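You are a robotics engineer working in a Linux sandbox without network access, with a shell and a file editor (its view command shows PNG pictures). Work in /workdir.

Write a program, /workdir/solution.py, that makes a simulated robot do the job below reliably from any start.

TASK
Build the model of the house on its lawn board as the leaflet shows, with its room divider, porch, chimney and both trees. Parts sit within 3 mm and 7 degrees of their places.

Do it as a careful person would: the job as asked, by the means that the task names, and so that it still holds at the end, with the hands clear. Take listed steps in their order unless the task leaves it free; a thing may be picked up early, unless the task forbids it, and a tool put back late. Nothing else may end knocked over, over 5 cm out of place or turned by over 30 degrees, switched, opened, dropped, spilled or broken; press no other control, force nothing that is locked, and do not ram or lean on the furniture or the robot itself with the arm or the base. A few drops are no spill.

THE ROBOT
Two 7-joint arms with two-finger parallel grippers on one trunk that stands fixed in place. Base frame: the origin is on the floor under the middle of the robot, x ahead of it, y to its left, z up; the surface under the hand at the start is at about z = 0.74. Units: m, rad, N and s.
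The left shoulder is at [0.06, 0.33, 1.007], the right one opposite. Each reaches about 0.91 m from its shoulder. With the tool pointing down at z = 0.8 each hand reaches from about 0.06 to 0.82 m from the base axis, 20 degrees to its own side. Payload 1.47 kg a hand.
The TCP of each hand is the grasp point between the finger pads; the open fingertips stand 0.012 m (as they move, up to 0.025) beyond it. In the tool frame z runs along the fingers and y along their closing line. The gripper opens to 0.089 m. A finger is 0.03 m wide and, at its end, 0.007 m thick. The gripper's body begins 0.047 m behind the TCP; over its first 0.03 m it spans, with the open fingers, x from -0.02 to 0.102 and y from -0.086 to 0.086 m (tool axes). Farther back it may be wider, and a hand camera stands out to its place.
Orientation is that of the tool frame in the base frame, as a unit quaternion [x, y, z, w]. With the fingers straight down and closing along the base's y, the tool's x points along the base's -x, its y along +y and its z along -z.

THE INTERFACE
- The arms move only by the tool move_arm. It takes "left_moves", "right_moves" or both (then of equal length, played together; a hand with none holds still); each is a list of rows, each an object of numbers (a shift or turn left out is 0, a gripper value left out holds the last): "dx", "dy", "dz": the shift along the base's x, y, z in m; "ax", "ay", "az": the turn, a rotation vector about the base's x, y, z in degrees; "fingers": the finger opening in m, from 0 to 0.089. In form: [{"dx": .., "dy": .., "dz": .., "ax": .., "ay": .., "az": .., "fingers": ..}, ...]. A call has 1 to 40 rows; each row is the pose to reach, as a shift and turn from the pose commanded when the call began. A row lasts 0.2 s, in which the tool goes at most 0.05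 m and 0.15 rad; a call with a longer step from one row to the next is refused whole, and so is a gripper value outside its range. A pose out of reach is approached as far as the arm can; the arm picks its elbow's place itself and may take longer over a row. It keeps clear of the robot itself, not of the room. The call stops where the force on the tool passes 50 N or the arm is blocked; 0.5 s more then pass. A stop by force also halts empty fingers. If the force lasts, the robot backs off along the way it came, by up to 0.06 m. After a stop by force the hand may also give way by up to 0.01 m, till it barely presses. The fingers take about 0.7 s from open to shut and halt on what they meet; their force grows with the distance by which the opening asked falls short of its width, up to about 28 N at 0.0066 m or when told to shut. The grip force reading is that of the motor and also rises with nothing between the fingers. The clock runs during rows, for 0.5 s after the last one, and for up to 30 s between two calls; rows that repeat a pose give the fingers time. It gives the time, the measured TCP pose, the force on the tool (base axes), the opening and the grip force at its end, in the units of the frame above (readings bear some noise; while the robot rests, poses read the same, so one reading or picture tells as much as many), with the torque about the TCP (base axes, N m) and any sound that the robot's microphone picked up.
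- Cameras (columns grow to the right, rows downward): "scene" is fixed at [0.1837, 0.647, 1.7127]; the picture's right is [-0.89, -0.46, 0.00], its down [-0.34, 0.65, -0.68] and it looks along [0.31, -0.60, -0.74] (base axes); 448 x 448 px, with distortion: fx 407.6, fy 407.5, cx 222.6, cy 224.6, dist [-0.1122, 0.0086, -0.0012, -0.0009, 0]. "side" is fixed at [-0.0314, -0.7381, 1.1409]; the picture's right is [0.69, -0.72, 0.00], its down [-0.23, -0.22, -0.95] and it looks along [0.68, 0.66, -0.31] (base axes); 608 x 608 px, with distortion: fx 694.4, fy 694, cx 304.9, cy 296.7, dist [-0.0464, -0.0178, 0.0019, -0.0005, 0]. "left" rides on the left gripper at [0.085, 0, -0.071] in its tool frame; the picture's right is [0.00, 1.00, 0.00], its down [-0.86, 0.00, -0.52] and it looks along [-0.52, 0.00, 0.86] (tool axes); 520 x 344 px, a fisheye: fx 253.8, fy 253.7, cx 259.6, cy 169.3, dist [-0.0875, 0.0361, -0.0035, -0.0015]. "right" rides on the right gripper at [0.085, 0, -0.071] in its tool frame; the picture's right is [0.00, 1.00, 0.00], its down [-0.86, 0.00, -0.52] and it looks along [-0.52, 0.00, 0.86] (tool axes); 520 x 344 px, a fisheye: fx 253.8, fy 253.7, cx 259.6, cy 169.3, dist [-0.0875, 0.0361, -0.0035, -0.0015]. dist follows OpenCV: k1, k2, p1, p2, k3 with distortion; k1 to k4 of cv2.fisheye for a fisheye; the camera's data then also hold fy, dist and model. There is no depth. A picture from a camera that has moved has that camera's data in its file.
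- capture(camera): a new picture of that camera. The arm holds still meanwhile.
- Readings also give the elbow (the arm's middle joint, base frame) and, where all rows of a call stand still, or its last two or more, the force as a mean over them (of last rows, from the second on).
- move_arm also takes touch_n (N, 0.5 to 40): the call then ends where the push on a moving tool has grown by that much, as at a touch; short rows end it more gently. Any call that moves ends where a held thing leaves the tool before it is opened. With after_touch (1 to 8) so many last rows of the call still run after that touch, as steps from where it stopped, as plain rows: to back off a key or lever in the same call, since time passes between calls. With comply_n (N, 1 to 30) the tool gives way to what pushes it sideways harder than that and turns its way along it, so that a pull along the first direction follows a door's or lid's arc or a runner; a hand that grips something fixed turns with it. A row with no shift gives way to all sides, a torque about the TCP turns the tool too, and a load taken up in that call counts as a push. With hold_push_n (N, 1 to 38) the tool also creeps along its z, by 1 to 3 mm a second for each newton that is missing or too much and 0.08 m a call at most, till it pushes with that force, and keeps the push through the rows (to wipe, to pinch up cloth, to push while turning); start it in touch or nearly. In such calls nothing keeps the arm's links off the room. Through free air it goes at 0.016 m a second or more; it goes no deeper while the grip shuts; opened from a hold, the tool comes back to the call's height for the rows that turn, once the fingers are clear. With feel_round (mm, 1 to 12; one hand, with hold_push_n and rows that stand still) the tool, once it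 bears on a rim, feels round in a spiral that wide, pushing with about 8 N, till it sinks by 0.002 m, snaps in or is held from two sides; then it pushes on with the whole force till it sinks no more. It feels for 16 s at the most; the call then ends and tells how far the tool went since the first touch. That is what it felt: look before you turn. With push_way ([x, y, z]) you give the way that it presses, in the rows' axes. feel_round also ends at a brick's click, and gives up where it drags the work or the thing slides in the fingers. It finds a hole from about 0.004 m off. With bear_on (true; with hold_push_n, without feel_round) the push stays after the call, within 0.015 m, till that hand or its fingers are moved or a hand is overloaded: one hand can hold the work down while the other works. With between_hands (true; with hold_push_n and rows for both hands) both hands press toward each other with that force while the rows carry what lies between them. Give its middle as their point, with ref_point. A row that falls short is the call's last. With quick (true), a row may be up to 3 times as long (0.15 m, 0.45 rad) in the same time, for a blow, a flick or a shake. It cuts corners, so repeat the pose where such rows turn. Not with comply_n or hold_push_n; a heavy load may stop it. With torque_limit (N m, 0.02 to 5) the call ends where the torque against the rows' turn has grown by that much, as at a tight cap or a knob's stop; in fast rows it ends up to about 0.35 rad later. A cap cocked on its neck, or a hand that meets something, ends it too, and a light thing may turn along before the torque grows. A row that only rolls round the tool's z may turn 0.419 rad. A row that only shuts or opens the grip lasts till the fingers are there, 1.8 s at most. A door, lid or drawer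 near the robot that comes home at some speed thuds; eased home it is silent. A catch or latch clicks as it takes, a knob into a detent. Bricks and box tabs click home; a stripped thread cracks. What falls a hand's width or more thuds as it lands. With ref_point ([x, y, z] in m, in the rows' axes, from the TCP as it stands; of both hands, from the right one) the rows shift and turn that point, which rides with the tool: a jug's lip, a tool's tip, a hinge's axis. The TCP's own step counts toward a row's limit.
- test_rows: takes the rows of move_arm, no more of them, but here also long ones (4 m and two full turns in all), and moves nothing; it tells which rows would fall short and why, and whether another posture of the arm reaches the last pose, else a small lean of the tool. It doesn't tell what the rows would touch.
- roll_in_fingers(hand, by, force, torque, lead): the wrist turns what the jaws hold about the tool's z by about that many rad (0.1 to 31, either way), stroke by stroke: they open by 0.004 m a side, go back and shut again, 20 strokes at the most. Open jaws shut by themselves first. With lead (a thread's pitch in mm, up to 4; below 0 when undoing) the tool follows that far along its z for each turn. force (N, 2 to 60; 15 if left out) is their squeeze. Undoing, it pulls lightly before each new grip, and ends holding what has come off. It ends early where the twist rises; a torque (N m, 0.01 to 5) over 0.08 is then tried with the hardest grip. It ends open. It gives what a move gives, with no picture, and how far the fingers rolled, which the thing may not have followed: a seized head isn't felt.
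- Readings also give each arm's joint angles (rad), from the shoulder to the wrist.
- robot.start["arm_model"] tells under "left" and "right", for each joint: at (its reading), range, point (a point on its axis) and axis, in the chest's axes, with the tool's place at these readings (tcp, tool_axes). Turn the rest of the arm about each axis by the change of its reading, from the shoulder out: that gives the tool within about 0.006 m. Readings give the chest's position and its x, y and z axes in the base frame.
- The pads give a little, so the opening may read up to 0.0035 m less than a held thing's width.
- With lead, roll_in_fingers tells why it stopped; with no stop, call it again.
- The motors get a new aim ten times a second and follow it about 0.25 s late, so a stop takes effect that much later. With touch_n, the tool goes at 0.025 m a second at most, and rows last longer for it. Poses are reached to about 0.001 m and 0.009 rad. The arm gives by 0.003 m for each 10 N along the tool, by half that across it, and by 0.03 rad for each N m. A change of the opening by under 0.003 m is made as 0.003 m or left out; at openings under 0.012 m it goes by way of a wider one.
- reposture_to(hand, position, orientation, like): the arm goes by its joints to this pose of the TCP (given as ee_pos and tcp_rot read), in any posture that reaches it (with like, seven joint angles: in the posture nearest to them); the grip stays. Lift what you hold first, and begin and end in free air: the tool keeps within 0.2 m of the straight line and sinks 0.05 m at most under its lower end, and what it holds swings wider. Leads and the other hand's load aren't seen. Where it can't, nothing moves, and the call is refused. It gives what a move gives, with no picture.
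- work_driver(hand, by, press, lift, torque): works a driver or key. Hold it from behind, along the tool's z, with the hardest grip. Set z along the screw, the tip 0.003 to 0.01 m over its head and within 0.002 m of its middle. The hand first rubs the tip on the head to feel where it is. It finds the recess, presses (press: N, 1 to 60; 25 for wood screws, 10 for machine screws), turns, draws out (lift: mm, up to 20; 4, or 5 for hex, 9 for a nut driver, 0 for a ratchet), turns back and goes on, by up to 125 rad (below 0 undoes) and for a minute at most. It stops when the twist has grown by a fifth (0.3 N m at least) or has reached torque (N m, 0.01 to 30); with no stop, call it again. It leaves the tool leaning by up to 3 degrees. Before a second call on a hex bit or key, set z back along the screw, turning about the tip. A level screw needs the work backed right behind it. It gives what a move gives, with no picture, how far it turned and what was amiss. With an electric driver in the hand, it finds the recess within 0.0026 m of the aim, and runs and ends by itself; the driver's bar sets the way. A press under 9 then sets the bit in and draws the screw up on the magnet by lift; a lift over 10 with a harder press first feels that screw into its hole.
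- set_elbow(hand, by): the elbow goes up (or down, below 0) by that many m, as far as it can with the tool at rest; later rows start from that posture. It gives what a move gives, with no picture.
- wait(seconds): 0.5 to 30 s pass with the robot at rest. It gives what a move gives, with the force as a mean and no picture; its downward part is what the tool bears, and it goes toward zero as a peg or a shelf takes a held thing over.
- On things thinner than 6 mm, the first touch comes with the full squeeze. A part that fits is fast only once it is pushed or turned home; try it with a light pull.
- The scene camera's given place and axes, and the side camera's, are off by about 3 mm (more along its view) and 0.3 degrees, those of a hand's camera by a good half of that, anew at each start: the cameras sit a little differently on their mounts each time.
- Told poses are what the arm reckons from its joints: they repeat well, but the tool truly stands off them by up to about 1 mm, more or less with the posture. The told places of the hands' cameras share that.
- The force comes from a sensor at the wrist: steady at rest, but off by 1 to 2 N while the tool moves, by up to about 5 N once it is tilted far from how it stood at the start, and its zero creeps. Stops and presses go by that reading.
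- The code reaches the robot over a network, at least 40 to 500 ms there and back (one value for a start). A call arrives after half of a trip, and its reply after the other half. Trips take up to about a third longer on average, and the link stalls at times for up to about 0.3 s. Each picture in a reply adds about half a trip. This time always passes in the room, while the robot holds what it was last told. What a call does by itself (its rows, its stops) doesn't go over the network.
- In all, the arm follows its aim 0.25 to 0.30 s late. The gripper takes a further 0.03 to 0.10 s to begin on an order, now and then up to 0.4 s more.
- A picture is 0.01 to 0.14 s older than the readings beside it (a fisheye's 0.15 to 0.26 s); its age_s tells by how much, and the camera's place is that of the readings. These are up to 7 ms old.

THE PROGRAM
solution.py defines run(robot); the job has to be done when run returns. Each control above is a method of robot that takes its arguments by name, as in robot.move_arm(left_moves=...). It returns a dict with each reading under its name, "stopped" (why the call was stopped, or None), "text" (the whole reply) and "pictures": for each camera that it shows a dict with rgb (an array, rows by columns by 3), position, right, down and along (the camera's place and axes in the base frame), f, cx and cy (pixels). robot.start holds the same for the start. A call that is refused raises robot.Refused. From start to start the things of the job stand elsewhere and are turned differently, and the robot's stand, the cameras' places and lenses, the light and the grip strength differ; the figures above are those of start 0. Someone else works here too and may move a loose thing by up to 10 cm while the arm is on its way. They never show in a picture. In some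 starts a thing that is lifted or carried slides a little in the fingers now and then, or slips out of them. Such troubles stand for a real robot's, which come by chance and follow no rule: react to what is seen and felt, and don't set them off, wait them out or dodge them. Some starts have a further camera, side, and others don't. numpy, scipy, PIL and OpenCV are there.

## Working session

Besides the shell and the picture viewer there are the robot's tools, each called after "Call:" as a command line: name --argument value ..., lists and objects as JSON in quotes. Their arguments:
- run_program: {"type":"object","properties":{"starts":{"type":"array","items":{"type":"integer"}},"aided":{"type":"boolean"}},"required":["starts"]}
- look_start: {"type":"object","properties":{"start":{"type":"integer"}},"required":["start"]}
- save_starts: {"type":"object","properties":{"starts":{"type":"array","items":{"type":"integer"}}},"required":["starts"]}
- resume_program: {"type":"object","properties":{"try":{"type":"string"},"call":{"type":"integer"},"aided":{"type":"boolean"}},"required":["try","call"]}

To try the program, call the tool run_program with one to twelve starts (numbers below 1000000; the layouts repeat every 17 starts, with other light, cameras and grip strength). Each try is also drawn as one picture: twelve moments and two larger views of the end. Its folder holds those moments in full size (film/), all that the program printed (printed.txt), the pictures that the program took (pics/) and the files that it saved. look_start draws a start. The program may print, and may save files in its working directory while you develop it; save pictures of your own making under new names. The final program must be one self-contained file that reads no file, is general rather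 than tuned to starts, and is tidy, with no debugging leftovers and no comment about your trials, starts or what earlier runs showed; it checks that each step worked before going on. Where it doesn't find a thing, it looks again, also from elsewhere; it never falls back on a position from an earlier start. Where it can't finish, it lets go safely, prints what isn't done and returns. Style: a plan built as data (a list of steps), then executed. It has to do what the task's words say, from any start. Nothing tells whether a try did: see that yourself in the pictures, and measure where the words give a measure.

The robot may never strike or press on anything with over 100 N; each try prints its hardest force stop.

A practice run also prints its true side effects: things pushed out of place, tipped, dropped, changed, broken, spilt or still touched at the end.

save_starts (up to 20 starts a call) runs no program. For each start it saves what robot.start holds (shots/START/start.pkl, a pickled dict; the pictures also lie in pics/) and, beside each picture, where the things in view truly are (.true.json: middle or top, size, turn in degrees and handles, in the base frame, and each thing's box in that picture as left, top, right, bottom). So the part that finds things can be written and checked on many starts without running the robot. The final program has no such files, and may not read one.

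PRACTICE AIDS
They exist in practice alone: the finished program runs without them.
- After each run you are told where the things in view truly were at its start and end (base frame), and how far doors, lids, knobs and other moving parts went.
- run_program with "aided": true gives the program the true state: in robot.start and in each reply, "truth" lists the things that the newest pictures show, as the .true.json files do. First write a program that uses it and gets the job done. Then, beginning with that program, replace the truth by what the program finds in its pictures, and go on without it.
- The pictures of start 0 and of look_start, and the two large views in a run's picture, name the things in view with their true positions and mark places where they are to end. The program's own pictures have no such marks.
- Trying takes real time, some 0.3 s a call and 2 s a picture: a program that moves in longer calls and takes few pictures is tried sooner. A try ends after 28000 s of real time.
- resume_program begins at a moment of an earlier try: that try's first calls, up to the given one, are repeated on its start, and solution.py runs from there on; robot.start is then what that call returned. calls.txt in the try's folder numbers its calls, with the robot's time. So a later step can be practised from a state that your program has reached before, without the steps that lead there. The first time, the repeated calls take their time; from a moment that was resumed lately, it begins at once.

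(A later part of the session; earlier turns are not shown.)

```bash
cd /workdir; ls; wc -l src/*; cat src/7_job.py
```

```text
data
dev
pics
runs
shots
solution.py
src
start0
view
  193 src/1_geometry.py
  180 src/2_models.py
  349 src/3_vision.py
  156 src/4_arms.py
  146 src/5_scene.py
  321 src/6_planner.py
  557 src/7_job.py
 1902 total


# ---------------------------------------------------------------------------- the job

@dataclass
class Seat:
    """Where a part goes, and how it is brought there."""
    place: np.ndarray           # its pose on the board or stand
    gates: tuple = (12,)        # heights over that, in mm, at which the aim is checked
    aside: tuple = (0, 0)       # how far, in mm, it keeps from its neighbours on the way down


PLAN = [
    ("survey",),
    ("draw_near", "rack", 3.3),
    ("build", "divider", Seat(socket(-35, 25, 90))),
    ("build", "door", Seat(socket(0, -26))),
    ("build", "doorway wall", Seat(socket(0, -26), (72, 48, 12), (0, -2.5))),
    ("draw_near", "board", 3.5),
    ("build", "window wall", Seat(socket(0, 76), (72, 12), (0, 2.5))),
    ("build", "gable", Seat(socket(81, 25, 90), (79, 12), (2.5, 0))),
    ("build", "gable", Seat(socket(-81, 25, 90), (79, 12), (-2.5, 0))),
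    ("push_back", "rack"),
    ("inspect",),
    ("build", "column", Seat(socket(-28, -54))),
    ("build", "column", Seat(socket(28, -54))),
    ("build", "canopy", Seat(socket(0, -54, 90, 48), (23, 11), (0, -2))),
    ("build", "roof", Seat(socket(0, 25, 0, 55.5))),
    ("build", "chimney", Seat(socket(50, 53), (109, 12))),
    ("push_back", "board"),
    ("build", "maple", Seat(socket(122, -55))),
    ("build", "fir", Seat(socket(-122, -55))),
    ("inspect",),
    ("withdraw",),
]
SURVEY = [(0.42, 0.38, 30), (0.62, 0.36, 25), (0.62, 0.10, 0), (0.42, 0.10, 0)]     # x, outward, heading
NUDGES = [(0, 0), (0, 0), (1, 0), (-1, 0), (0, 1), (0, -1), (2, 0), (-2, 0)]        # mm, while seeking a slot
ATTEMPTS = 6
LEEWAY = 0.025      # how far from its place the board or the rack may be left


class Job:
    """Carries out the steps of the plan."""

    def __init__(self, robot):
        self.hands = [Hand(robot, side) for side in HANDS]
        self.scene = Scene()
        self.planner = Planner(self.scene, self.hands)
        self.board = self.scene.stands["board"]
        self.area, self.built, self.pulls = None, {}, {}

    # ------------------------------------------------------------------ getting about

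    def other(self, hand):
        return self.hands[hand is self.hands[0]]

    def fly(self, hand, goal, joints=None):
        """Takes a hand up, and over to a pose at the flying height."""
        rise = self.planner.ascent(hand, hand.frame)[1:]
        if rise:
            hand.move(*rise, step=0.045)
        joints = hand.arm.posture(goal) if joints is None else joints
        hand.reposture(goal, joints)

    def rest(self, hand):
        rotation = about(Z, -70 * hand.outward) @ about(Y, -25) @ DOWN
        goal = pose((0.3, 0.5 * hand.outward, self.scene.table + FLYING_HEIGHT + 0.02), rotation)
        if gap(hand.frame, goal)[0] > 0.01:
            self.fly(hand, goal)

    def watch(self, worker, tool):
        """Brings the other hand to where it sees the worker set a part down; gives the hands that can look."""
        watcher, room = self.other(worker), Envelope(WIDE_OPEN, 0.04, 0.04)
        body = gripper_shade(WIDE_OPEN).cloud
        cloud = np.vstack([self.scene.cloud(), apply(worker.frame, body), apply(tool, body)])
        for goal, _ in self.planner.lookout(watcher, tool[:3, 3] + 0.03 * tool[:3, 2]):
            if not any(room.hits(each, cloud) for each in trace([watcher.frame, goal], 0.05)) \
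                    and watcher.can_follow([goal]):
                watcher.move(goal, step=0.045, fingers=WIDE_OPEN)
                return [worker, watcher]
        return [worker]

    # ------------------------------------------------------------------ looking

    def look(self, hand, with_tint=False):
        view = hand.look()
        view.table, view.grippers = self.scene.table, [thing for each in self.hands for thing in each.outline()]
        view.balance(self.scene.known, (0.25, 0.1, 0.05) if with_tint else (0.06, 0.06), with_tint)
        return view

    def sweep(self, hand, with_tint=False):
        """Pictures of one half of the table."""
        self.rest(self.other(hand))
        views = []
        for x, outward, heading in SURVEY:
            tool = pose((x, outward * hand.outward, self.scene.table + FLYING_HEIGHT + 0.02),
                        about(Z, heading * hand.outward) @ DOWN)
            if not views:
                self.fly(hand, tool)
            hand.move(tool, step=0.045, **({} if self.scene.group(hand.tool)[1:] else {"fingers": WIDE_OPEN}))
            views.append(self.look(hand, with_tint))
        return views

    def survey(self):
        views = []
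        for hand in self.hands:
            views += self.sweep(hand, with_tint=True)
            hand.calibrate(views[-len(SURVEY):])
        for root in self.scene.loose * 2:
            self.scene.locate(root, views)
        for root in self.scene.loose:
            self.find(root)
        self.scene.table = self.board.frame[2, 3] - BOARD_HEIGHT * MM
        footprint = self.scene.cloud()[:, :2]
        self.area = np.array([footprint.min(axis=0), footprint.max(axis=0)])
        for end, more in ((0, -0.14), (1, 0.14)):
            (near, far), edge = self.area[:, 0], self.area[end, 1]
            strip = [(x, edge + share * more, self.scene.table) for x in np.linspace(near, (near + far) / 2, 8)
                     for share in (0.3, 0.6, 1)]
            self.area[end, 1] += more * self.scene.is_bare(np.array(strip), views)

    def find(self, root):
        """Makes sure that it is known where a loose thing is."""
        views = []
        for hand in self.hands:
            if root.local is None:
                views += self.sweep(hand)
                self.scene.search(root, views)
        if root.local is None:
            raise Trouble(f"the {root.name} is nowhere to be seen")

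    def sight(self, hands, part, base, **options):
        """Measures a part, held or standing, and the board or stand under it, in the same pictures."""
        views = [self.look(hand) for hand in hands]
        if base and not self.scene.locate(base, views):
            base.local = None
            raise Trouble(f"the {base.name} is not where it was")
        return self.scene.track(part, base, views, **options)

    # ------------------------------------------------------------------ handling one part

    def take(self, part, plan):
        """Looks at a part from above and from close by, and pinches it."""
        hand, giver, root = plan.hand, self.other(plan.hand), part.base or part
        self.planner.tried.append((part, hand, plan.hold))
        if root is not giver.tool:
            self.rest(giver)
        self.fly(hand, plan.descent[0], plan.joints)
        for path in (None, plan.descent):
            if path:
                hand.move(*path, fingers=plan.pinch.opening)
            view = self.look(hand)
            self.scene.review(view)
            if root is giver.tool:
                self.scene.track(part, None, [self.look(giver), view])
            elif not self.scene.locate(root, [view]):
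                root.local = None
                raise Trouble("it is not where it was")
            if gap(part.frame @ plan.hold, plan.start @ plan.hold)[0] > 0.008 or part.error(plan.start)[1] > 8:
                raise Trouble("it has moved")
        if part.base in self.scene.stands.values():
            self.scene.track(part, root, [view])
        self.pinch(part, plan)
        if root is giver.tool:
            giver.grip(giver.pinch.opening)
            giver.move(backed(giver.frame, 2 * STAND_OFF), step=0.015)
            self.rest(giver)

    def pinch(self, part, plan):
        """Goes in from the stand-off and shuts the fingers on a part."""
        hand, tool = plan.hand, part.frame @ plan.hold
        if not hand.can_follow([tool, *plan.route[::4], plan.route[-1], plan.goal @ plan.hold]):
            raise Trouble("the arm can't follow the path")
        hand.move(backed(tool, STAND_OFF - 0.01))
        if not hand.move(tool, step=0.005, touch=5):
            if gap(hand.frame, tool)[0] > 0.004:
                raise Trouble("the fingers met something")
            hand.shift(1.5 * MM * Z)
        hand.grip(0)
        if not -0.004 < hand.width - plan.pinch.width < 0.002:
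            raise Trouble(f"the fingers closed on {hand.width / MM:.1f} mm")
        error = inverse(hand.frame) @ part.frame @ plan.hold
        hand.pinch, part.base = plan.pinch, hand.tool
        part.local = pose(error[:3, 3] * [1, 0, 1], turn(turn_vector(error[:3, :3]) * Y)) @ inverse(plan.hold)
        part.grasped = part.local

    def holds(self, hand, part):
        return part.base is hand.tool and hand.width > hand.pinch.width - 0.005

    def carry(self, hand, part, goal, route=None):
        """Lifts the held part and takes it over to above a pose."""
        route = route or self.planner.onward(hand, part, goal)
        if not route:
            raise Trouble("it can't be carried there")
        hand.shift(min(0.015, route[0][2, 3] - hand.frame[2, 3]) * Z, step=0.005)
        hand.move(*route, step=0.032)

    def steer(self, hand, part, goal):
        """Brings the held part to a pose near by, as exactly as the arm allows."""
        if np.linalg.norm((goal - part.frame)[:2, 3]) > 0.02:
            raise Trouble("it is no longer over its place")
        hand.move(goal @ inverse(part.local), step=0.01)
        for _ in range(3):
            error = goal[:3, 3] - part.frame[:3, 3]
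            if np.linalg.norm(error[:2]) < 0.35 * MM:
                break
            hand.shift(error)

    def insert(self, hand, part, base, place, seat):
        """Lowers the held part through its gates into its seat, and lets go of it there."""
        def goal(height, aside=(0, 0)):
            return shifted(base.frame @ place, base.frame[:3, :3] @ np.r_[aside, height] * MM)

        def height():
            return (part.frame[2, 3] - goal(0)[2, 3]) / MM

        def levels():
            return goal(0)[2, 3], goal(FOOT)[2, 3]

        hands = self.watch(hand, goal(0) @ inverse(part.local))
        self.sight(hands, part, base)
        for gate in [gate for gate in seat.gates if gate < height() + 20]:
            for nudge in NUDGES:
                self.steer(hand, part, goal(height(), np.add(seat.aside, nudge)))
                if hand.shift((gate - height()) * MM * Z, step=0.005, touch=5):
                    self.sight(hands, part, base, settled=True)
                    break
                self.sight(hands, part, base, levels=levels())
                hand.shift(0.008 * Z)
            else:
                raise Trouble("something is in its way")
        for nudge in NUDGES:
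            self.steer(hand, part, goal(seat.gates[-1], np.multiply(seat.aside, 0.1) + nudge))
            hand.shift(-(height() + 6) * MM * Z, step=1.5 * MM, touch=7)
            if 1.2 < height() < FOOT - 3:
                hand.shift(-(height() + 3) * MM * Z, step=1.5 * MM, touch=12)
            self.sight(hands, part, base, settled=True, levels=levels())
            if height() < 3.5:
                break
            hand.shift((seat.gates[-1] - height() + 2) * MM * Z, step=0.005)
            self.sight(hands, part, base)
        else:
            raise Trouble("it does not go home")
        self.release(hand, part, base)
        part.local = place
        if self.sight(hands, part, base) < 0.3:
            part.base = part.local = None
            raise Trouble("it did not stay in its place")
        if not self.is_seated(part, goal(0)):
            raise Trouble("it does not sit well")

    @staticmethod
    def is_seated(part, goal):
        distance, angle = part.error(goal)
        return distance < 2.5 * MM and angle < 5

    def lay_down(self, hand, part, goal):
        """Sets the held part on the table."""
        self.sight(self.watch(hand, goal @ inverse(part.local)), part, None)
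        hand.move(shifted(goal @ inverse(part.local), 0.012 * Z), step=0.02)
        hand.shift(-0.015 * Z, step=1.5 * MM, touch=4)
        self.release(hand, part, None)
        if not self.scene.locate(part, [self.look(hand)]):
            part.local = None
            raise Trouble(f"the {part.name} did not stay where it was laid")

    def release(self, hand, part, base):
        part.attach(base)
        hand.grip(hand.pinch.opening)
        hand.move(backed(hand.frame, STAND_OFF), step=0.012)

    def recover(self):
        """Frees the hands after a mishap; what they still hold is set down on the table."""
        for hand in self.hands:
            for part in self.scene.group(hand.tool)[1:]:
                if self.holds(hand, part):
                    self.set_aside(hand, part)
                else:
                    part.base = part.local = None
            if hand.width < 0.085 and hand.frame[2, 3] < self.scene.table + 0.2:
                hand.grip(min(hand.width + 0.012, WIDE_OPEN))
                hand.move(backed(hand.frame, 0.03), step=0.012)

    def set_aside(self, hand, part):
        """Takes the held part over a free spot, if it can, and lowers it until it rests."""
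        for spot in self.free_spots(part)[:24:4]:
            goal = shifted(part.frame, np.r_[apply(spot, part.shape.middle)[:2] - part.middle[:2], 0])
            route = self.planner.onward(hand, part, goal)
            if route:
                self.carry(hand, part, goal, route)
                break
        hand.shift((self.scene.table - hand.frame[2, 3]) * Z, step=0.005, touch=4)
        self.release(hand, part, None)

    def persist(self, what, action, remedy=None):
        """Tries an action a few times; after each mishap the hands are freed, and a remedy is applied."""
        for count in range(ATTEMPTS):
            try:
                if count > 1 and remedy:
                    remedy()
                return action()
            except Trouble as trouble:
                print(f"{what}: {trouble}")
            for _ in range(3):
                with suppress(Trouble):
                    self.recover()
                    break
        raise Trouble(f"the {what} could not be done")

    # ------------------------------------------------------------------ making room

    def lane(self, name):
        """Poses that cover where the board or the rack is drawn, and where the fingers push it back."""
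        home, pull = self.pulls[name]
        end = pull + 0.03 * unit(pull) * (np.linalg.norm(pull) > LEEWAY)
        return [shifted(home, share * end) for share in (0, 0.5, 1)]

    def free_spots(self, part):
        lanes = [apply(frame, SHAPES[name].cloud) for name in self.pulls for frame in self.lane(name)]
        return self.planner.spots(part, self.area, lanes)

    def unblock(self, part, ways, fixed=()):
        """The first of some ways to move a part, or None; parts that hinder it are moved off, unless they are fixed."""
        near = [other for other in self.scene.strays
                if other not in (part, *fixed) and np.linalg.norm(other.middle - part.middle) < 0.15]
        near.sort(key=lambda other: np.linalg.norm(other.middle - part.middle))
        for count in range(len(near) + 1):
            for plan in ways(near[:count]):
                if count == 0:
                    return plan
                self.park(near[count - 1], (part, *fixed))
                return self.unblock(part, ways, (near[count - 1], *fixed))

    def park(self, part, fixed=()):
        """Moves a loose part out of the way: the maple, which stands badly, into the holder."""
        holder = self.scene.stands["holder"]
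        for place in TREE_SOCKETS if part.name == "maple" and holder.local is not None else ():
            for plan in self.planner.transfers(part, [part.frame], [holder.frame @ place]):
                return self.bring(part, plan, holder, Seat(place))
        if not self.lay_anew(part, fixed=fixed):
            raise Trouble(f"there is no place to put the {part.name}")

    def lay_anew(self, part, onward=None, fixed=()):
        """Lays a loose part on a free spot, if it can; with onward, on one from which that finds a way."""
        plan = self.unblock(part, lambda others: self.planner.detours(part, self.free_spots(part), others, onward), fixed)
        if plan:
            self.take(part, plan)
            self.carry(plan.hand, part, plan.goal, plan.route)
            self.lay_down(plan.hand, part, plan.goal)
        return bool(plan)

    def choose(self, part, goal):
        """A way to take a part to a pose, after laying it anew or holding it out to the other hand if need be."""
        for kind in (self.planner.transfers, self.planner.handovers):
            def ways(starts, ignoring):
                return kind(part, starts, [goal], ignoring)

            plan = self.unblock(part, lambda ignoring: ways([part.frame], ignoring))
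            if not plan and part.base is None and self.lay_anew(part, ways):
                plan = next(ways([part.frame], ()), None)
                if not plan:
                    raise Trouble("it did not come to lie as planned")
            if plan and kind == self.planner.handovers:
                self.take(part, plan)
                self.carry(plan.hand, part, plan.goal, plan.route)
                self.sight([plan.hand], part, None)
                plan.hand.move(plan.goal @ inverse(part.local), step=0.02)
                plan = next(self.planner.transfers(part, [part.frame], [goal]), None)
            if plan:
                return plan
        raise Trouble("there is no way to take it to its place")

    def bring(self, part, plan, base, seat):
        """Takes a part to a seat; if it won't go in, it is put back where it came from."""
        hand, place, (source, origin) = plan.hand, inverse(base.frame) @ plan.goal, (part.base, part.local)
        self.take(part, plan)
        for route in (plan.route, None, None):
            try:
                self.find(base)
                self.carry(hand, part, base.frame @ place, route)
                return self.insert(hand, part, base, place, seat)
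            except Trouble as trouble:
                if not self.holds(hand, part):
                    raise
                print(f"{part.name}: {trouble}")
        if source in self.scene.stands.values():
            self.find(source)
            self.carry(hand, part, source.frame @ origin)
            self.insert(hand, part, source, origin, Seat(origin))
        raise Trouble("it had to be put down")

    # ------------------------------------------------------------------ the steps

    def build(self, name, seat):
        self.place(next(part for part in self.scene.parts if part.name == name and part not in self.built), seat)

    def place(self, part, seat):
        def attempt():
            self.find(self.board)
            self.find(part.base or part)
            goal = self.board.frame @ seat.place
            if self.is_seated(part, goal):
                return part.attach(self.board)
            self.bring(part, self.choose(part, goal), self.board, seat)

        def remedy():
            self.find(self.board)
            if self.planner.effort(part, self.board.frame @ seat.place) > 2:
                self.draw_near("board", 2)

        self.planner.tried.clear()
        self.persist(part.name, attempt, remedy)
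        self.built[part] = seat

    def needed_pull(self, stand, effort):
        """How far the board or the rack must come for the arms to work on all of it within some effort."""
        if stand is self.board:
            parts = {part.name: part for part in self.scene.parts if part not in self.built}
            poses = [(parts[name], shifted(stand.frame @ seat.place, seat.gates[0] * MM * Z))
                     for _, name, seat in (step for step in PLAN if step[0] == "build") if name in parts]
        else:
            poses = [(part, shifted(part.frame, 0.06 * Z)) for part in self.scene.group(stand)[1:]]
        for pull in np.arange(0, 0.2, 0.02)[:, None] * -stand.frame[:3, 1] * [1, 1, 0]:
            limit = 0.8 * effort if pull.any() else effort
            if all(self.planner.effort(part, shifted(frame, pull)) < limit for part, frame in poses):
                break
        return pull

    def draw_near(self, name, effort):
        """Draws the board or the rack closer by a wall that stands in it, if it is too far away."""
        stand = self.scene.stands[name]
        walls = [part for part in self.scene.group(stand) if part.name in dict(STOCK["rack"])]

        def attempt():
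            self.find(stand)
            pull = self.needed_pull(stand, effort)
            if not pull.any() or not walls:
                return
            wall = min(walls, key=lambda part: part.middle[0])
            home = self.pulls[name][0] if name in self.pulls else stand.frame
            self.pulls[name] = home, stand.frame[:3, 3] - home[:3, 3] + pull
            for part in reversed(self.scene.strays):
                if part.base is None and any(touches(stand.shape, frame, apply(part.frame, part.shape.cloud), 0.012)
                                             for frame in self.lane(name)):
                    self.park(part)
            self.drag(stand, wall, pull)
            if self.needed_pull(stand, effort).any():
                raise Trouble("it is still too far away")

        if not any(part.name == "roof" for part in self.built):
            self.planner.tried.clear()
            self.persist(f"pull on the {name}", attempt)

    def drag(self, stand, wall, way):
        """Moves a board or rack by one of its walls, and leaves that wall upright."""
        plan, place = self.choose(wall, shifted(wall.frame, way)), upright(wall.local)
        self.take(wall, plan)
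        hand, before = plan.hand, plan.hand.frame
        try:
            hand.shift(way + 0.004 * unit(way), step=0.005, touch=20)
            stand.frame = shifted(stand.frame, (hand.frame - before)[:3, 3] * [1, 1, 0] - 0.003 * unit(way))
            if self.scene.locate(stand, [self.look(hand)]):
                hand.move(stand.frame @ place @ inverse(wall.local), step=0.005, touch=10)
        finally:
            self.release(hand, wall, stand)
            wall.local = place
        self.sight([hand], wall, stand)

    def push_back(self, name):
        """Pushes the board or the rack back to where it was drawn from."""
        stand, (home, _) = self.scene.stands[name], self.pulls.get(name, (None, None))

        def missing():
            self.find(stand)
            return (home - stand.frame)[:3, 3] @ stand.frame[:3, 1]

        def attempt():
            if missing() > LEEWAY:
                self.shove(stand, missing())
            if missing() > LEEWAY:
                raise Trouble("it is not back yet")

        if home is not None:
            self.persist(f"push on the {name}", attempt)
            del self.pulls[name]

    def shove(self, stand, distance):
        """Pushes a board or rack away, with the open fingertips against its near side."""
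        self.find(stand)
        way, cloud, envelope = stand.frame[:3, 1], self.scene.cloud(), Envelope(WIDE_OPEN)
        edge = apply(stand.frame, stand.shape.hull[:, 1].min() * Y)
        for lean, flip, hand in itertools.product((0, 15, 30), (180, 0), self.hands):
            tool = pose(edge, stand.frame[:3, :3] @ about(Z, 90) @ about(Y, -lean) @ about(Z, flip) @ DOWN)
            tool = shifted(tool, Z * (self.scene.table + 0.004 - envelope.extent(tool, 2).min()) - 0.035 * way)
            arrival = not envelope.hits(tool, cloud) and self.planner.arrival(hand, tool, envelope, cloud)
            if arrival and hand.arm.follow([shifted(tool, (distance + 0.02) * way)], arrival[0]) is not None:
                break
        else:
            raise Trouble("there is no room for the fingers")
        self.rest(self.other(hand))
        self.fly(hand, arrival[2][0], arrival[1])
        hand.move(*arrival[2], fingers=WIDE_OPEN)
        before = stand.frame
        if not self.scene.locate(stand, [self.look(hand)]) or gap(before, stand.frame)[0] > 0.008:
            raise Trouble("it has moved")
        if not hand.move(tool, step=0.005, touch=5):
            raise Trouble("the fingers met something")
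        hand.shift((distance + 0.019) * way, step=0.005, touch=20)
        stand.frame = shifted(stand.frame, max((hand.frame[:3, 3] - tool[:3, 3]) @ way - 0.019, 0) * way)
        hand.move(shifted(hand.frame, -0.02 * way), shifted(hand.frame, 0.08 * Z - 0.02 * way), step=0.02)
        if not self.scene.locate(stand, [self.look(hand)]):
            stand.local = None

    def inspect(self):
        """Looks the model over from both sides, and sets again whatever has left its place."""
        def attempt():
            self.find(self.board)
            views = []
            for hand in self.hands:
                self.rest(self.other(hand))
                for goal, joints in itertools.islice(self.planner.lookout(hand, self.board.middle), 1):
                    self.fly(hand, goal, joints)
                    views.append(self.look(hand))
            if not self.scene.locate(self.board, views):
                self.board.local = None
                raise Trouble("the board is not where it was")
            return views

        views = self.persist("look at the model", attempt)
        for part, seat in list(self.built.items()):
            if self.scene.track(part, self.board, views, settled=True) < 0.25:
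                part.base = part.local = None
            if part.local is None or not self.is_seated(part, self.board.frame @ seat.place):
                print(f"The {part.name} has left its place.")
                try:
                    self.place(part, seat)
                except Trouble as trouble:
                    print(f"Not done: {trouble}.")

    def withdraw(self):
        """Lets go of everything, and takes both hands away from the table."""
        self.persist("withdrawal", lambda: (self.recover(), *map(self.rest, self.hands)))


def run(robot):
    job, left = Job(robot), list(PLAN)
    try:
        while left:
            action, *arguments = left[0]
            getattr(job, action)(*arguments)
            left.pop(0)
        print("The house is built.")
    except (Trouble, robot.Refused) as trouble:
        print(f"Stopped, because {trouble}.")
        print("Not done:", ", ".join(" ".join(step[:2]) for step in left if step[0] != "withdraw"))
        with suppress(Trouble, robot.Refused):
            job.withdraw()
```

```bash
cd /workdir; cat src/6_planner.py
```

```text
# ---------------------------------------------------------------------------- planning

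FLYING_HEIGHT = 0.26    # over the table, where an arm may change its posture
STAND_OFF = 0.045       # from a grasp, where the hand takes its last look

# Where a pinched point may lie on the pads (aside of their middle, short of their tips; mm), and at what cost.
ON_POINT = {(0, 12): 0, (0, 7): 0.6, (5, 7): 0.8, (5, 4.5): 1.6, (10, 3.5): 2.5}
ON_RIM = {(0, 12): 0, (0, 7): 0.3, (0, 4): 0.6, (0, 1): 1, (0, -2): 1.6, (0, -5): 2.5}
ON_SHEET = {(0, 7): 0, (0, 3): 0.3, (0, 1.5): 0.8, (7, 1.5): 1.3, (12, 1.5): 2}


@dataclass(eq=False)
class Pinch:
    """A way to hold a part, in its own frame and in millimetres."""
    across: float           # its width between the pads
    points: list            # the middles between the pads
    pads: dict
    sweep: int = 50         # degrees by which the hand may lean either way round the closing line
    closing: tuple = (0, 1, 0)
    side: tuple = (0, 0, 1)     # from where the hand comes

    @property
    def width(self):
        return self.across * MM

    @property
    def opening(self):
        return min(self.width + (0.014 if self.across > 30 else 0.011), WIDE_OPEN)

    @cached_property
    def grasps(self):
        """Poses of the tool in the part's frame, and how much worse each holds it than the best."""
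        axes = np.array([np.cross(self.closing, self.side), self.closing, self.side]).T
        pads = {(way * aside, depth): cost for (aside, depth), cost in self.pads.items() for way in (1, -1)}
        holds, costs = [], []
        for point, angle, (aside, depth), flip in itertools.product(
                self.points, range(-self.sweep, self.sweep + 1, 10), pads, (0, 180)):
            rotation = axes @ about(Y, angle) @ about(Z, flip) @ DOWN
            pad = np.array([aside * MM, 0, finger_reach(self.width) - depth * MM])
            holds.append(pose(np.array(point) * MM - rotation @ pad, rotation))
            costs.append(pads[aside, depth] + (np.hypot(*point[:2]) / 50) ** 2)
        return np.array(holds), np.array(costs)


def by_rim(xs, z, across=8, sweep=50):
    return Pinch(across, [(x, 0, z) for x in xs], ON_RIM, sweep)


def by_height(xs, height):
    return Pinch(height, [(x, 0, height / 2) for x in xs], ON_SHEET, 0, (0, 0, 1), (0, 1, 0))


# The first pinch of a part suits its seat; the others are for picking it up where that one can't.
PINCHES = {
    "divider": [by_rim((0, -28, 28), 58), by_height((0, -18, 18), 68)],
    "door": [by_rim((0,), 41, sweep=90), Pinch(24, [(0, 0, 41), (0, 0, 30)], ON_SHEET, 100, (1, 0, 0))],
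    "doorway wall": [by_rim((0, -28, 28, -56, 56), 65), by_height((-43, 43), 75)],
    "window wall": [by_rim((0, -28, 28, -56, 56), 65), by_height((0, -25, 25, -45, 45), 75)],
    "gable": [Pinch(8, [(0, 0, 95), (-28, 0, 80), (28, 0, 80)], ON_RIM),
              Pinch(80, [(0, 0, -8.5)], {(0, 3): 0, (0, 1.5): 0.5}, 0, (1, 0, 0), (0, 1, 0))],
    "column": [Pinch(10, [(0, 0, 44)], ON_POINT, 100)],
    "canopy": [Pinch(80, [(0, 0, 5)], ON_SHEET), Pinch(46, [(0, y, 5) for y in (0, -20, 20)], ON_SHEET, 50, (1, 0, 0))],
    "roof": [by_rim((0, -25, 25, -50, 50), 57, 9.6)],
    "chimney": [Pinch(22, [(0, 0, 133)], ON_POINT, 100), Pinch(17.7, [(0, 0, z) for z in (105, 70, 35)], ON_POINT, 130)],
    "maple": [Pinch(38, [(0, 0, 45)], ON_POINT, 100)],
    "fir": [Pinch(34, [(0, 0, 31)], ON_POINT, 100), Pinch(27, [(0, 0, 48)], ON_POINT, 100),
            Pinch(8, [(0, 0, 9)], ON_POINT, 130)],
}


def backed(tool, distance):
    return shifted(tool, -distance * tool[:3, 2])


class Envelope:
    """The room that the gripper needs at some opening, and to shut from there to some width."""

    def __init__(self, opening, fingers=1.5 * MM, body=4 * MM, width=None):
        self.boxes = gripper_boxes(opening)
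        self.boxes += np.where(np.arange(len(self.boxes)) < 4, fingers, body)[:, None, None] * [[-1], [1]]
        self.boxes[:2, 1, 2] = finger_reach(width) + 0.5 * MM if width else self.boxes[:2, 1, 2]
        corners = np.vstack([list(itertools.product(*box.T)) for box in self.boxes])
        self.corners = corners[ConvexHull(corners).vertices]

    @property
    def cloud(self):
        return np.vstack([np.mgrid[tuple(slice(a, b, 1j * (2 + (b - a) // 0.012)) for a, b in box.T)].reshape(3, -1).T
                          for box in self.boxes])

    def extent(self, tools, axis):
        """The corners' coordinates along an axis of the base."""
        return tools[..., axis, :3] @ self.corners.T + tools[..., axis, 3:]

    def hits(self, tool, cloud):
        points = within(self.corners, tool, cloud, 0)
        return any(np.all((points > low) & (points < high), axis=1).any() for low, high in self.boxes)


def within(corners, frame, cloud, margin):
    """Those points of a cloud that lie in the box round some corners, in the frame of these corners."""
    outer = apply(frame, corners)
    for axis in (2, 1, 0):
        values = cloud[:, axis]
        cloud = cloud[(values > outer[:, axis].min() - 2 * abs(margin)) & (values < outer[:, axis].max() + 2 * abs(margin))]
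    points = apply(inverse(frame), cloud)
    return points[np.all((points > corners.min(axis=0) - margin) & (points < corners.max(axis=0) + margin), axis=1)]


def touches(shape, frame, cloud, margin):
    points = within(shape.hull, frame, cloud, margin)
    return bool(len(points)) and shape.depth(points).min() < margin


@dataclass
class Transfer:
    """A way for one hand to move a part."""
    hand: Hand
    pinch: Pinch
    start: np.ndarray       # the part's pose before
    goal: np.ndarray        # and after
    hold: np.ndarray        # the tool's pose in the part's frame
    joints: np.ndarray      # the posture in which the hand arrives over the part
    descent: list           # the tool's poses from there to its stand-off
    route: list             # and from over the start to over the goal


class Planner:
    """Chooses hands, grasps and paths that keep clear of what is in the scene."""

    def __init__(self, scene, hands):
        self.scene, self.hands, self.tried = scene, hands, []

    def ascent(self, hand, tool):
        """Poses from this one up to the flying height, drawing in as far as the arm needs to."""
        path, top = [tool], self.scene.table + FLYING_HEIGHT
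        limit = max(0.96, hand.arm.stretch(tool))
        while path[-1][2, 3] < top - MM:
            tool = shifted(tool, Z * min(0.04, top - tool[2, 3]))
            while hand.arm.stretch(tool) > limit:
                tool = shifted(tool, 0.005 * unit((hand.arm.shoulder - tool[:3, 3]) * [1, 1, 0]))
            path.append(tool)
        return path

    def strain(self, tools, envelope, farthest):
        """How awkward poses of the tool are for each hand; infinite where they can't be had."""
        tilt = np.degrees(np.arccos(np.clip(-tools[..., 2, 2], -1, 1)))
        heights = envelope.extent(tools, 2) - self.scene.table
        room = np.all((heights > 0) & (envelope.extent(tools, 0) < farthest + 0.15 * heights), axis=-1)
        costs = []
        for hand in self.hands:
            stretch = hand.arm.stretch(tools)
            cost = (tilt / 35) ** 2 + (np.maximum(stretch - 0.9, 0) / 0.05) ** 2 + 0.5 * stretch \
                + np.maximum(np.abs(hand.arm.roll(tools)) - 2.3, 0) * 2
            costs.append(np.where(room & (stretch < 0.985), cost, np.inf))
        return np.array(costs)

    def options(self, part, pinch, frames):
        """The part's poses that look like these, the tool's poses for each grasp of them, and their strain."""
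        alike = (np.asarray(frames)[:, None] @ part.symmetries()).reshape(-1, 4, 4)
        tools = alike @ pinch.grasps[0][:, None]
        board = self.scene.stands["board"]
        farthest = np.maximum((alike[:, 0, :3] @ part.shape.hull.T + alike[:, 0, 3:]).max(axis=1, keepdims=True),
                              apply(board.frame, board.shape.hull)[:, 0].max()) + 0.055
        return alike, tools, self.strain(tools, Envelope(pinch.opening, 0.5 * MM, width=pinch.width), farthest)

    def effort(self, part, frame):
        """The least strain with which a part can be held at some pose."""
        pinch = PINCHES[part.name][0]
        return np.min(self.options(part, pinch, [frame])[2].min(axis=(0, 2)) + pinch.grasps[1])

    def is_covered(self, part, ignoring=()):
        """Whether something loose lies on a part."""
        return any(touches(part.shape, shifted(part.frame, Z * lift * MM), apply(other.frame, other.shape.cloud), -MM)
                   for other in self.scene.strays if other not in (part, *ignoring) for lift in (8, 16, 24, 32))

    def obstacles(self, part, ignoring=()):
        """Points on all that a part and its hand must keep clear of, a hand that holds it now included."""
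        holders = [apply(hand.frame, Envelope(hand.width).cloud) for hand in self.hands if part.base is hand.tool]
        return np.vstack([self.scene.cloud(without=(part, *ignoring)), *holders])

    def transfers(self, part, starts, goals, ignoring=(), hands=None):
        """Ways to move a part from one of some poses to one of some others, the easiest first."""
        if len(starts) and len(goals) and not (np.array_equal(starts[0], part.frame) and self.is_covered(part, ignoring)):
            cloud = self.obstacles(part, ignoring)
            idle = [hand for hand in hands or self.hands if part.base is not hand.tool]
            for pinch in PINCHES[part.name]:
                yield from self.transfers_by(pinch, idle, part, starts, goals, cloud)

    def transfers_by(self, pinch, hands, part, starts, goals, cloud):
        holds, penalties = pinch.grasps
        penalties = np.array([penalties + sum(0.5 * (np.abs(holds - hold)[:, 2].max(axis=1) < 0.003)
                                              for *whose, hold in self.tried if whose == [part, hand])
                              + (0 if hand in hands else np.inf) for hand in self.hands])
        shut, spread = Envelope(pinch.width + 1.5 * MM, 0, 2 * MM), Envelope(pinch.opening, width=pinch.width)
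        frames, tools, costs = zip(*(self.options(part, pinch, each) for each in (starts, goals)))
        totals = costs[0].min(axis=2) + costs[1].min(axis=2) + penalties

        @lru_cache(maxsize=None)
        def is_free(end, grasp, index):
            tool = tools[end][grasp, index]
            return not any(spread.hits(each, cloud) for each in (
                tool, backed(tool, STAND_OFF / 2), backed(tool, STAND_OFF), shifted(tool, 0.02 * Z), shifted(tool, 0.05 * Z)))

        while totals.min() < np.inf:
            side, grasp = np.unravel_index(totals.argmin(), totals.shape)
            hand, (first, second) = self.hands[side], (cost[side, grasp] for cost in costs)
            rolls = [hand.arm.roll(each[grasp]) for each in tools]
            pairs = first[:, None] + second + 0.15 * np.abs(rolls[0][:, None] - rolls[1])
            i, j = np.unravel_index(pairs.argmin(), pairs.shape)
            pick, place = tools[0][grasp, i], tools[1][grasp, j]
            if shut.hits(holds[grasp], part.shape.cloud):
                first[:] = np.inf
            elif not is_free(0, grasp, i):
                first[i] = np.inf
            elif not is_free(1, grasp, j) or hand.arm.posture(place) is None:
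                second[j] = np.inf
            elif not (arrival := self.arrival(hand, pick, spread, cloud)):
                first[i] = np.inf
            else:
                second[j] = np.inf
                route = self.route(hand, part.shape, holds[grasp], pick, place, arrival[0], pinch.opening, cloud)
                if route:
                    start = frames[0][i - i % len(part.symmetries())]
                    hold = inverse(start) @ pick
                    yield Transfer(hand, pinch, start, place @ inverse(hold), hold, *arrival[1:], route)
            totals[side, grasp] = first.min() + second.min() + penalties[side, grasp]

    def handovers(self, part, starts, goals, ignoring=()):
        """Ways for one hand to hold a part out so that the other can take it on to one of some poses."""
        for giver, taker in itertools.permutations(self.hands):
            meeting = pose(rotation=about(X, 45 * giver.outward))
            meeting = shifted(meeting, (0.48, 0, self.scene.table + 0.21) - apply(meeting, part.shape.middle))
            onward = [plan for plan in itertools.islice(self.transfers(part, [meeting], goals, ignoring, [taker]), 8)]
            for plan in itertools.islice(self.transfers(part, starts, [meeting], ignoring, [giver]), 30 * bool(onward)):
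                body = apply(plan.goal @ plan.hold, Envelope(plan.pinch.opening).cloud)
                if any(not Envelope(each.pinch.opening, 0.008, 0.015).hits(meeting @ each.hold, body) for each in onward):
                    yield plan

    def detours(self, part, spots, ignoring=(), onward=None):
        """Ways to lay a part on one of some spots; with onward, on one from which that finds a way."""
        if next(self.transfers(part, [part.frame], [shifted(part.frame, 0.2 * Z - [0.1, 0, 0])], ignoring), None):
            for first in range(0, len(spots), 12):
                goals = spots[first:first + 12]
                if onward:
                    goals = [plan.start for plan in itertools.islice(onward(goals, ignoring), 3)]
                yield from self.transfers(part, [part.frame], goals, ignoring)

    def arrival(self, hand, pick, envelope, cloud):
        """The posture at a grasp, that at the flying height over it, and the way down to the stand-off."""
        path = self.ascent(hand, backed(pick, STAND_OFF))
        low = hand.arm.posture(pick)
        high = None if low is None else hand.arm.follow(path, low)
        if high is not None and not any(envelope.hits(tool, cloud) for tool in path):
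            return low, high, path[::-1]

    def route(self, hand, shape, hold, pick, place, joints, opening, cloud):
        """The lowest free way over from one grasp pose to another that the arm can follow, or None."""
        if np.all(np.less(gap(pick, place), (0.015, 12))):
            return [shifted(pick, 0.012 * Z), shifted(place, 0.014 * Z)]
        change = Rotation.from_matrix(place[:3, :3] @ pick[:3, :3].T)
        spin = (2 * np.arctan2(*change.as_quat()[2:]) + np.pi) % (2 * np.pi) - np.pi
        lean = turn_vector(turn(-spin * Z) @ change.as_matrix())
        envelope, inward = Envelope(opening, 0.01, 0.01), unit((hand.arm.shoulder - pick[:3, 3]) * [1, 1, 0])
        for spin, bow in itertools.product((spin, spin - 2 * np.pi * np.sign(spin)), (0, 0.08)):
            count = 2 + int(max(gap(pick, place)[0] / 0.03, (abs(spin) + np.linalg.norm(lean)) / 0.13))
            path = np.array([pose(between(pick, place, share)[:3, 3] + bow * np.sin(np.pi * share) * inward,
                                  turn(share * spin * Z) @ turn(share * lean) @ pick[:3, :3])
                             for share in np.linspace(0, 1, count)])
            path[:, 2, 3] += 0.03
            if hand.arm.stretch(path).max() > 0.99 or hand.arm.follow(path, joints) is None:
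                continue
            for tool in path:
                while envelope.hits(tool, cloud) or touches(shape, tool @ inverse(hold), cloud, 0.015) \
                        or min(envelope.extent(tool, 2).min(), apply(tool @ inverse(hold), shape.hull)[:, 2].min()) \
                        < self.scene.table + 0.015:
                    tool[2, 3] += 0.01
            steps = np.abs(np.arange(count)[:, None] - np.arange(count))
            path[:, 2, 3] = np.max(path[:, 2, 3] - 0.012 * np.maximum(steps - 1, 0), axis=1)
            if hand.arm.stretch(path).max() < 0.99 and hand.arm.follow([*path, place], joints) is not None:
                return list(path)

    def onward(self, hand, part, goal):
        """The way for a part that is in the hand already."""
        hold = inverse(part.local)
        return self.route(hand, part.shape, hold, hand.frame, goal @ hold, hand.joints, hand.width,
                          self.scene.cloud(without=[part]))

    def spots(self, part, area, reserved):
        """Free places on the table for a part, as it lies now but turned anyhow; the best first."""
        cell = 0.005
        taken = np.vstack([self.scene.cloud(without=[part]), *reserved])[:, :2]
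        free = np.ones(((area[1] - area[0]) / cell + 1).astype(int), np.uint8)
        cells = ((taken - area[0]) / cell).astype(int)
        free[tuple(cells[np.all((cells >= 0) & (cells < free.shape), axis=1)].T)] = 0
        room = cv2.distanceTransform(free, cv2.DIST_L2, 3) * cell
        rests = self.scene.rests(part)[::3]
        rest = rests[np.argmax(rests[:, 2, 2] * part.frame[2, 2] + np.linalg.norm(rests[:, 2, :2], axis=1)
                               * np.linalg.norm(part.frame[2, :2]))]
        found = []
        for degrees in range(0, 360, 30):
            frame = turned(rest, about(Z, degrees), np.zeros(3))
            outline = apply(frame, part.shape.cloud[::len(part.shape.cloud) // 80])[:, :2]
            places = np.mgrid[area[0, 0]:area[1, 0]:0.02, area[0, 1]:area[1, 1]:0.02].reshape(2, -1).T
            places = places[np.all((places + outline.min(axis=0) > area[0]) & (places + outline.max(axis=0) < area[1]), axis=1)]
            cells = ((places[:, None] + outline - area[0]) / cell).astype(int)
            clear = room[cells[..., 0], cells[..., 1]].min(axis=1)
            worth = np.minimum(clear, 0.05) - 0.05 * np.linalg.norm(places - part.middle[:2], axis=1)
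            found += [(worth[k], shifted(frame, np.r_[places[k], 0])) for k in np.argsort(-worth)[:90:6] if clear[k] > 0.02]
        return [frame for _, frame in sorted(found, key=lambda pair: -pair[0])]

    def lookout(self, hand, point):
        """A pose of the tool from which its camera watches a point from the side, and the posture there."""
        for degrees, distance in itertools.product((70, 50, 90), (0.23, 0.27)):
            rotation = about(Z, -hand.outward * degrees)
            tool = pose(np.r_[point[:2], self.scene.table + 0.235] - distance * rotation[:, 0],
                        rotation @ about(Y, -25) @ DOWN)
            joints = hand.arm.posture(tool)
            if joints is not None:
                yield tool, joints
```

```bash
cd /workdir; cat src/5_scene.py
```

```text
# ---------------------------------------------------------------------------- the table

LEVEL = np.array([1, 1, 0.3]), np.array([0.15, 0.15, 1])      # how freely a resting thing shifts and turns
# How a part may slide in the fingers: down and across (mm), and round their closing line (degrees).
SLIDES = [(down, across, angle) for down in range(11) for across in (0, -4, 4) for angle in range(-6, 7, 2)
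          if not across or (down % 3 == 0 and angle % 4 == 0)]
# How it may stand wrong in a socket: too high (mm), and leaning about its x and y (degrees).
LEANS = [size * way for size in (2, 4, 6, 8) for way in (X, Y, -Y, Z, -Z)]


class Scene:
    """What is believed to be on the table, kept up to date from pictures."""

    def __init__(self):
        self.table = 0.74
        self.stands = {name: Thing(name, SHAPES[name]) for name in ("board", "rack", "holder")}
        self.parts = [Thing(name, SHAPES[name], place, self.stands[stand])
                      for stand, stock in STOCK.items() for name, place in stock]
        self.parts += [Thing(name, SHAPES[name]) for name in ("roof", "canopy", "maple", "fir")]
        self.everything = [*self.stands.values(), *self.parts]

    @property
    def known(self):
        return [thing for thing in self.everything if (thing.base or thing).local is not None]

    @property
    def loose(self):
        """The things that rest on the table by themselves, found or not."""
        return [thing for thing in self.everything if thing.base is None]

    @property
    def strays(self):
        """The parts that have been seen outside any socket."""
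        return [part for part in self.parts if part.base is None and part.local is not None]

    def group(self, root):
        return [root, *(part for part in self.parts if part.base is root)]

    def cloud(self, without=()):
        return np.vstack([apply(thing.frame, thing.shape.cloud) for thing in self.known if thing not in without])

    def measure(self, root, views):
        """Fits a loose thing to the pictures; if it does not match them then, it is put back."""
        before, group = root.frame, self.group(root)
        freedom = Freedom(group, [4, 4, 2], 3)
        if root.name in self.stands:
            root.frame, freedom = upright(before), Freedom(group, 4 * LEVEL[0], [1, 1, 3] * LEVEL[1])
        found, sought = sum(fit([freedom], views, self.known).values())
        share = colour_match(group, views, self.known)[0]
        if sought >= 12 and found > 0.5 * sought and share > (0.2 if found > 0.8 * sought else 0.45):
            if root.name == "roof":
                self.turn_roof(root, views)
            return True
        root.frame = before
        return False

    def track(self, part, base, views, settled=False, levels=()):
        """Fits a part that is held or stands in a socket, with the stand under it; gives the share of edges found.

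        A settled part keeps its pose unless another fits clearly better.  Levels are heights at which it may rest.
        """
        if part.base.name == "tool":
            tool, tilt = part.base.frame, 1.5 if part.name in ROUND else 0.5
            spreads, axes, pivot = ([1, 0.3, 1], [tilt, 1.2, tilt]), tool[:3, :3], apply(tool, 0.012 * Z)
            origin, down = tool @ part.grasped, unit(-axes[2] * [1, 0, 1])
            jumps = [(np.r_[fall * down + across * np.cross(Y, down), 0, angle, 0],
                      0.2 * fall + 2.5 * abs(across) + (1.2 if fall > 2 else 2.5) * abs(angle))
                     for fall, across, angle in SLIDES]
        else:
            origin, spreads, axes, pivot = part.frame, (1, 2), part.frame[:3, :3], part.frame[:3, 3]
            jumps = [(np.r_[0, 0, lean, 0], 0.7 * np.linalg.norm(lean)) for lean in LEANS]
        tight, usual = (Freedom([part], *np.multiply(scale, spreads), axes, pivot) for scale in (0.1, 1))
        others = [Freedom([view], 1.5, 0.3, pivot=view.origin) for view in views[1:]]
        if base:
            others.append(Freedom([each for each in self.group(base) if each is not part], 2 * LEVEL[0], LEVEL[1]))
        sought = fit([tight, *others], views, self.known, reaches=(6, 4, 2, 2))[part][1]
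        margin = 5 + 0.1 * sought if settled else 4

        def worth(trial):
            part.frame, doubt = trial
            rests = any(abs(part.frame[2, 3] - level) < 1.4 * MM for level in levels)
            return support(part, views, self.known) - doubt + rests * (margin + 10)

        trials = [(part.frame, 0)] + [(usual.moved(origin, np.r_[jump[:3] * MM, np.radians(jump[3:])]), margin + doubt)
                                      for jump, doubt in jumps if sought > 15]
        part.frame, jumped = max(trials, key=worth)
        freedom = usual if jumped or not settled else tight
        found, sought = fit([freedom], views, self.known, reaches=(3, 2, 2))[part]
        return (found + 3) / (sought + 5)

    def rests(self, root):
        """The poses, over the origin, in which a loose thing may be found."""
        if root.name in self.stands:
            return np.array([root.resting(np.eye(3), self.table)])
        rotations = [np.eye(3), *(about(*way) for way in LYING.get(root.name, [(X, 90), (X, -90)]))]
        return np.array([root.resting(rotation, self.table + height * MM) for rotation in rotations for height in (0, 10, 20)])

    def search(self, root, views):
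        """Looks for a loose thing anywhere in these pictures."""
        before, group = root.local, self.group(root)
        root.frame = np.eye(4)
        search = Search(group, views, self.known)
        frames = search.guesses(self.rests(root))
        if len(frames):
            frames = search.improve(frames, (12, 12, 0), (0, 0, 12))
            trials = list(frames[:2])
            if root.name not in self.stands:
                trials += list(search.improve(frames, (6, 6, 6), (10, 10, 10))[:2])
            for root.frame in trials:
                if self.measure(root, views):
                    return True
        root.local = before
        return False

    def turn_roof(self, roof, views):
        """Turns the model of the roof so that its chimney hole is on the dark patch."""
        votes = 0
        for view, side in itertools.product(views, (1, -1)):
            points = np.array([(end * (50 + x), side * (28 + y), RIDGE + 5.6 - PITCH * (28 + y))
                               for end in (side, -side) for x in (-4, 0, 4) for y in (-4, 0, 4)])
            points = apply(roof.frame, points * MM)
            if visible(view, points, self.known).all():
                hole, slates = np.split(np.log(view.colours(view.project(points)[None])[0] + 6), 2)
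                votes += side * (min(abs(hole.mean() - slates.mean()), 0.6) - 0.15)
        if votes < -0.2:
            roof.frame = roof.frame @ socket(0, 0, 180, 0)

    def locate(self, root, views):
        """Finds a loose thing in these pictures, first of all where it was seen last."""
        return (root.local is not None and self.measure(root, views)) or self.search(root, views)

    def is_bare(self, points, views):
        """Whether nearly all of these points show bare table in some picture."""
        bare = [visible(view, points, self.known)
                & (view.likeness(view.colours(view.project(points)[None])[0], np.array(TABLE_COLOUR)) > 0.5) for view in views]
        return np.any(bare, axis=0).mean() > 0.9

    def review(self, view):
        """Notices loose things that someone has moved, and finds them again if they are in view."""
        for root in self.loose:
            if root.local is not None:
                share, size = colour_match(self.group(root), [view], self.known)
                if share < 0.55 and size > 300:
                    self.locate(root, [view])
```

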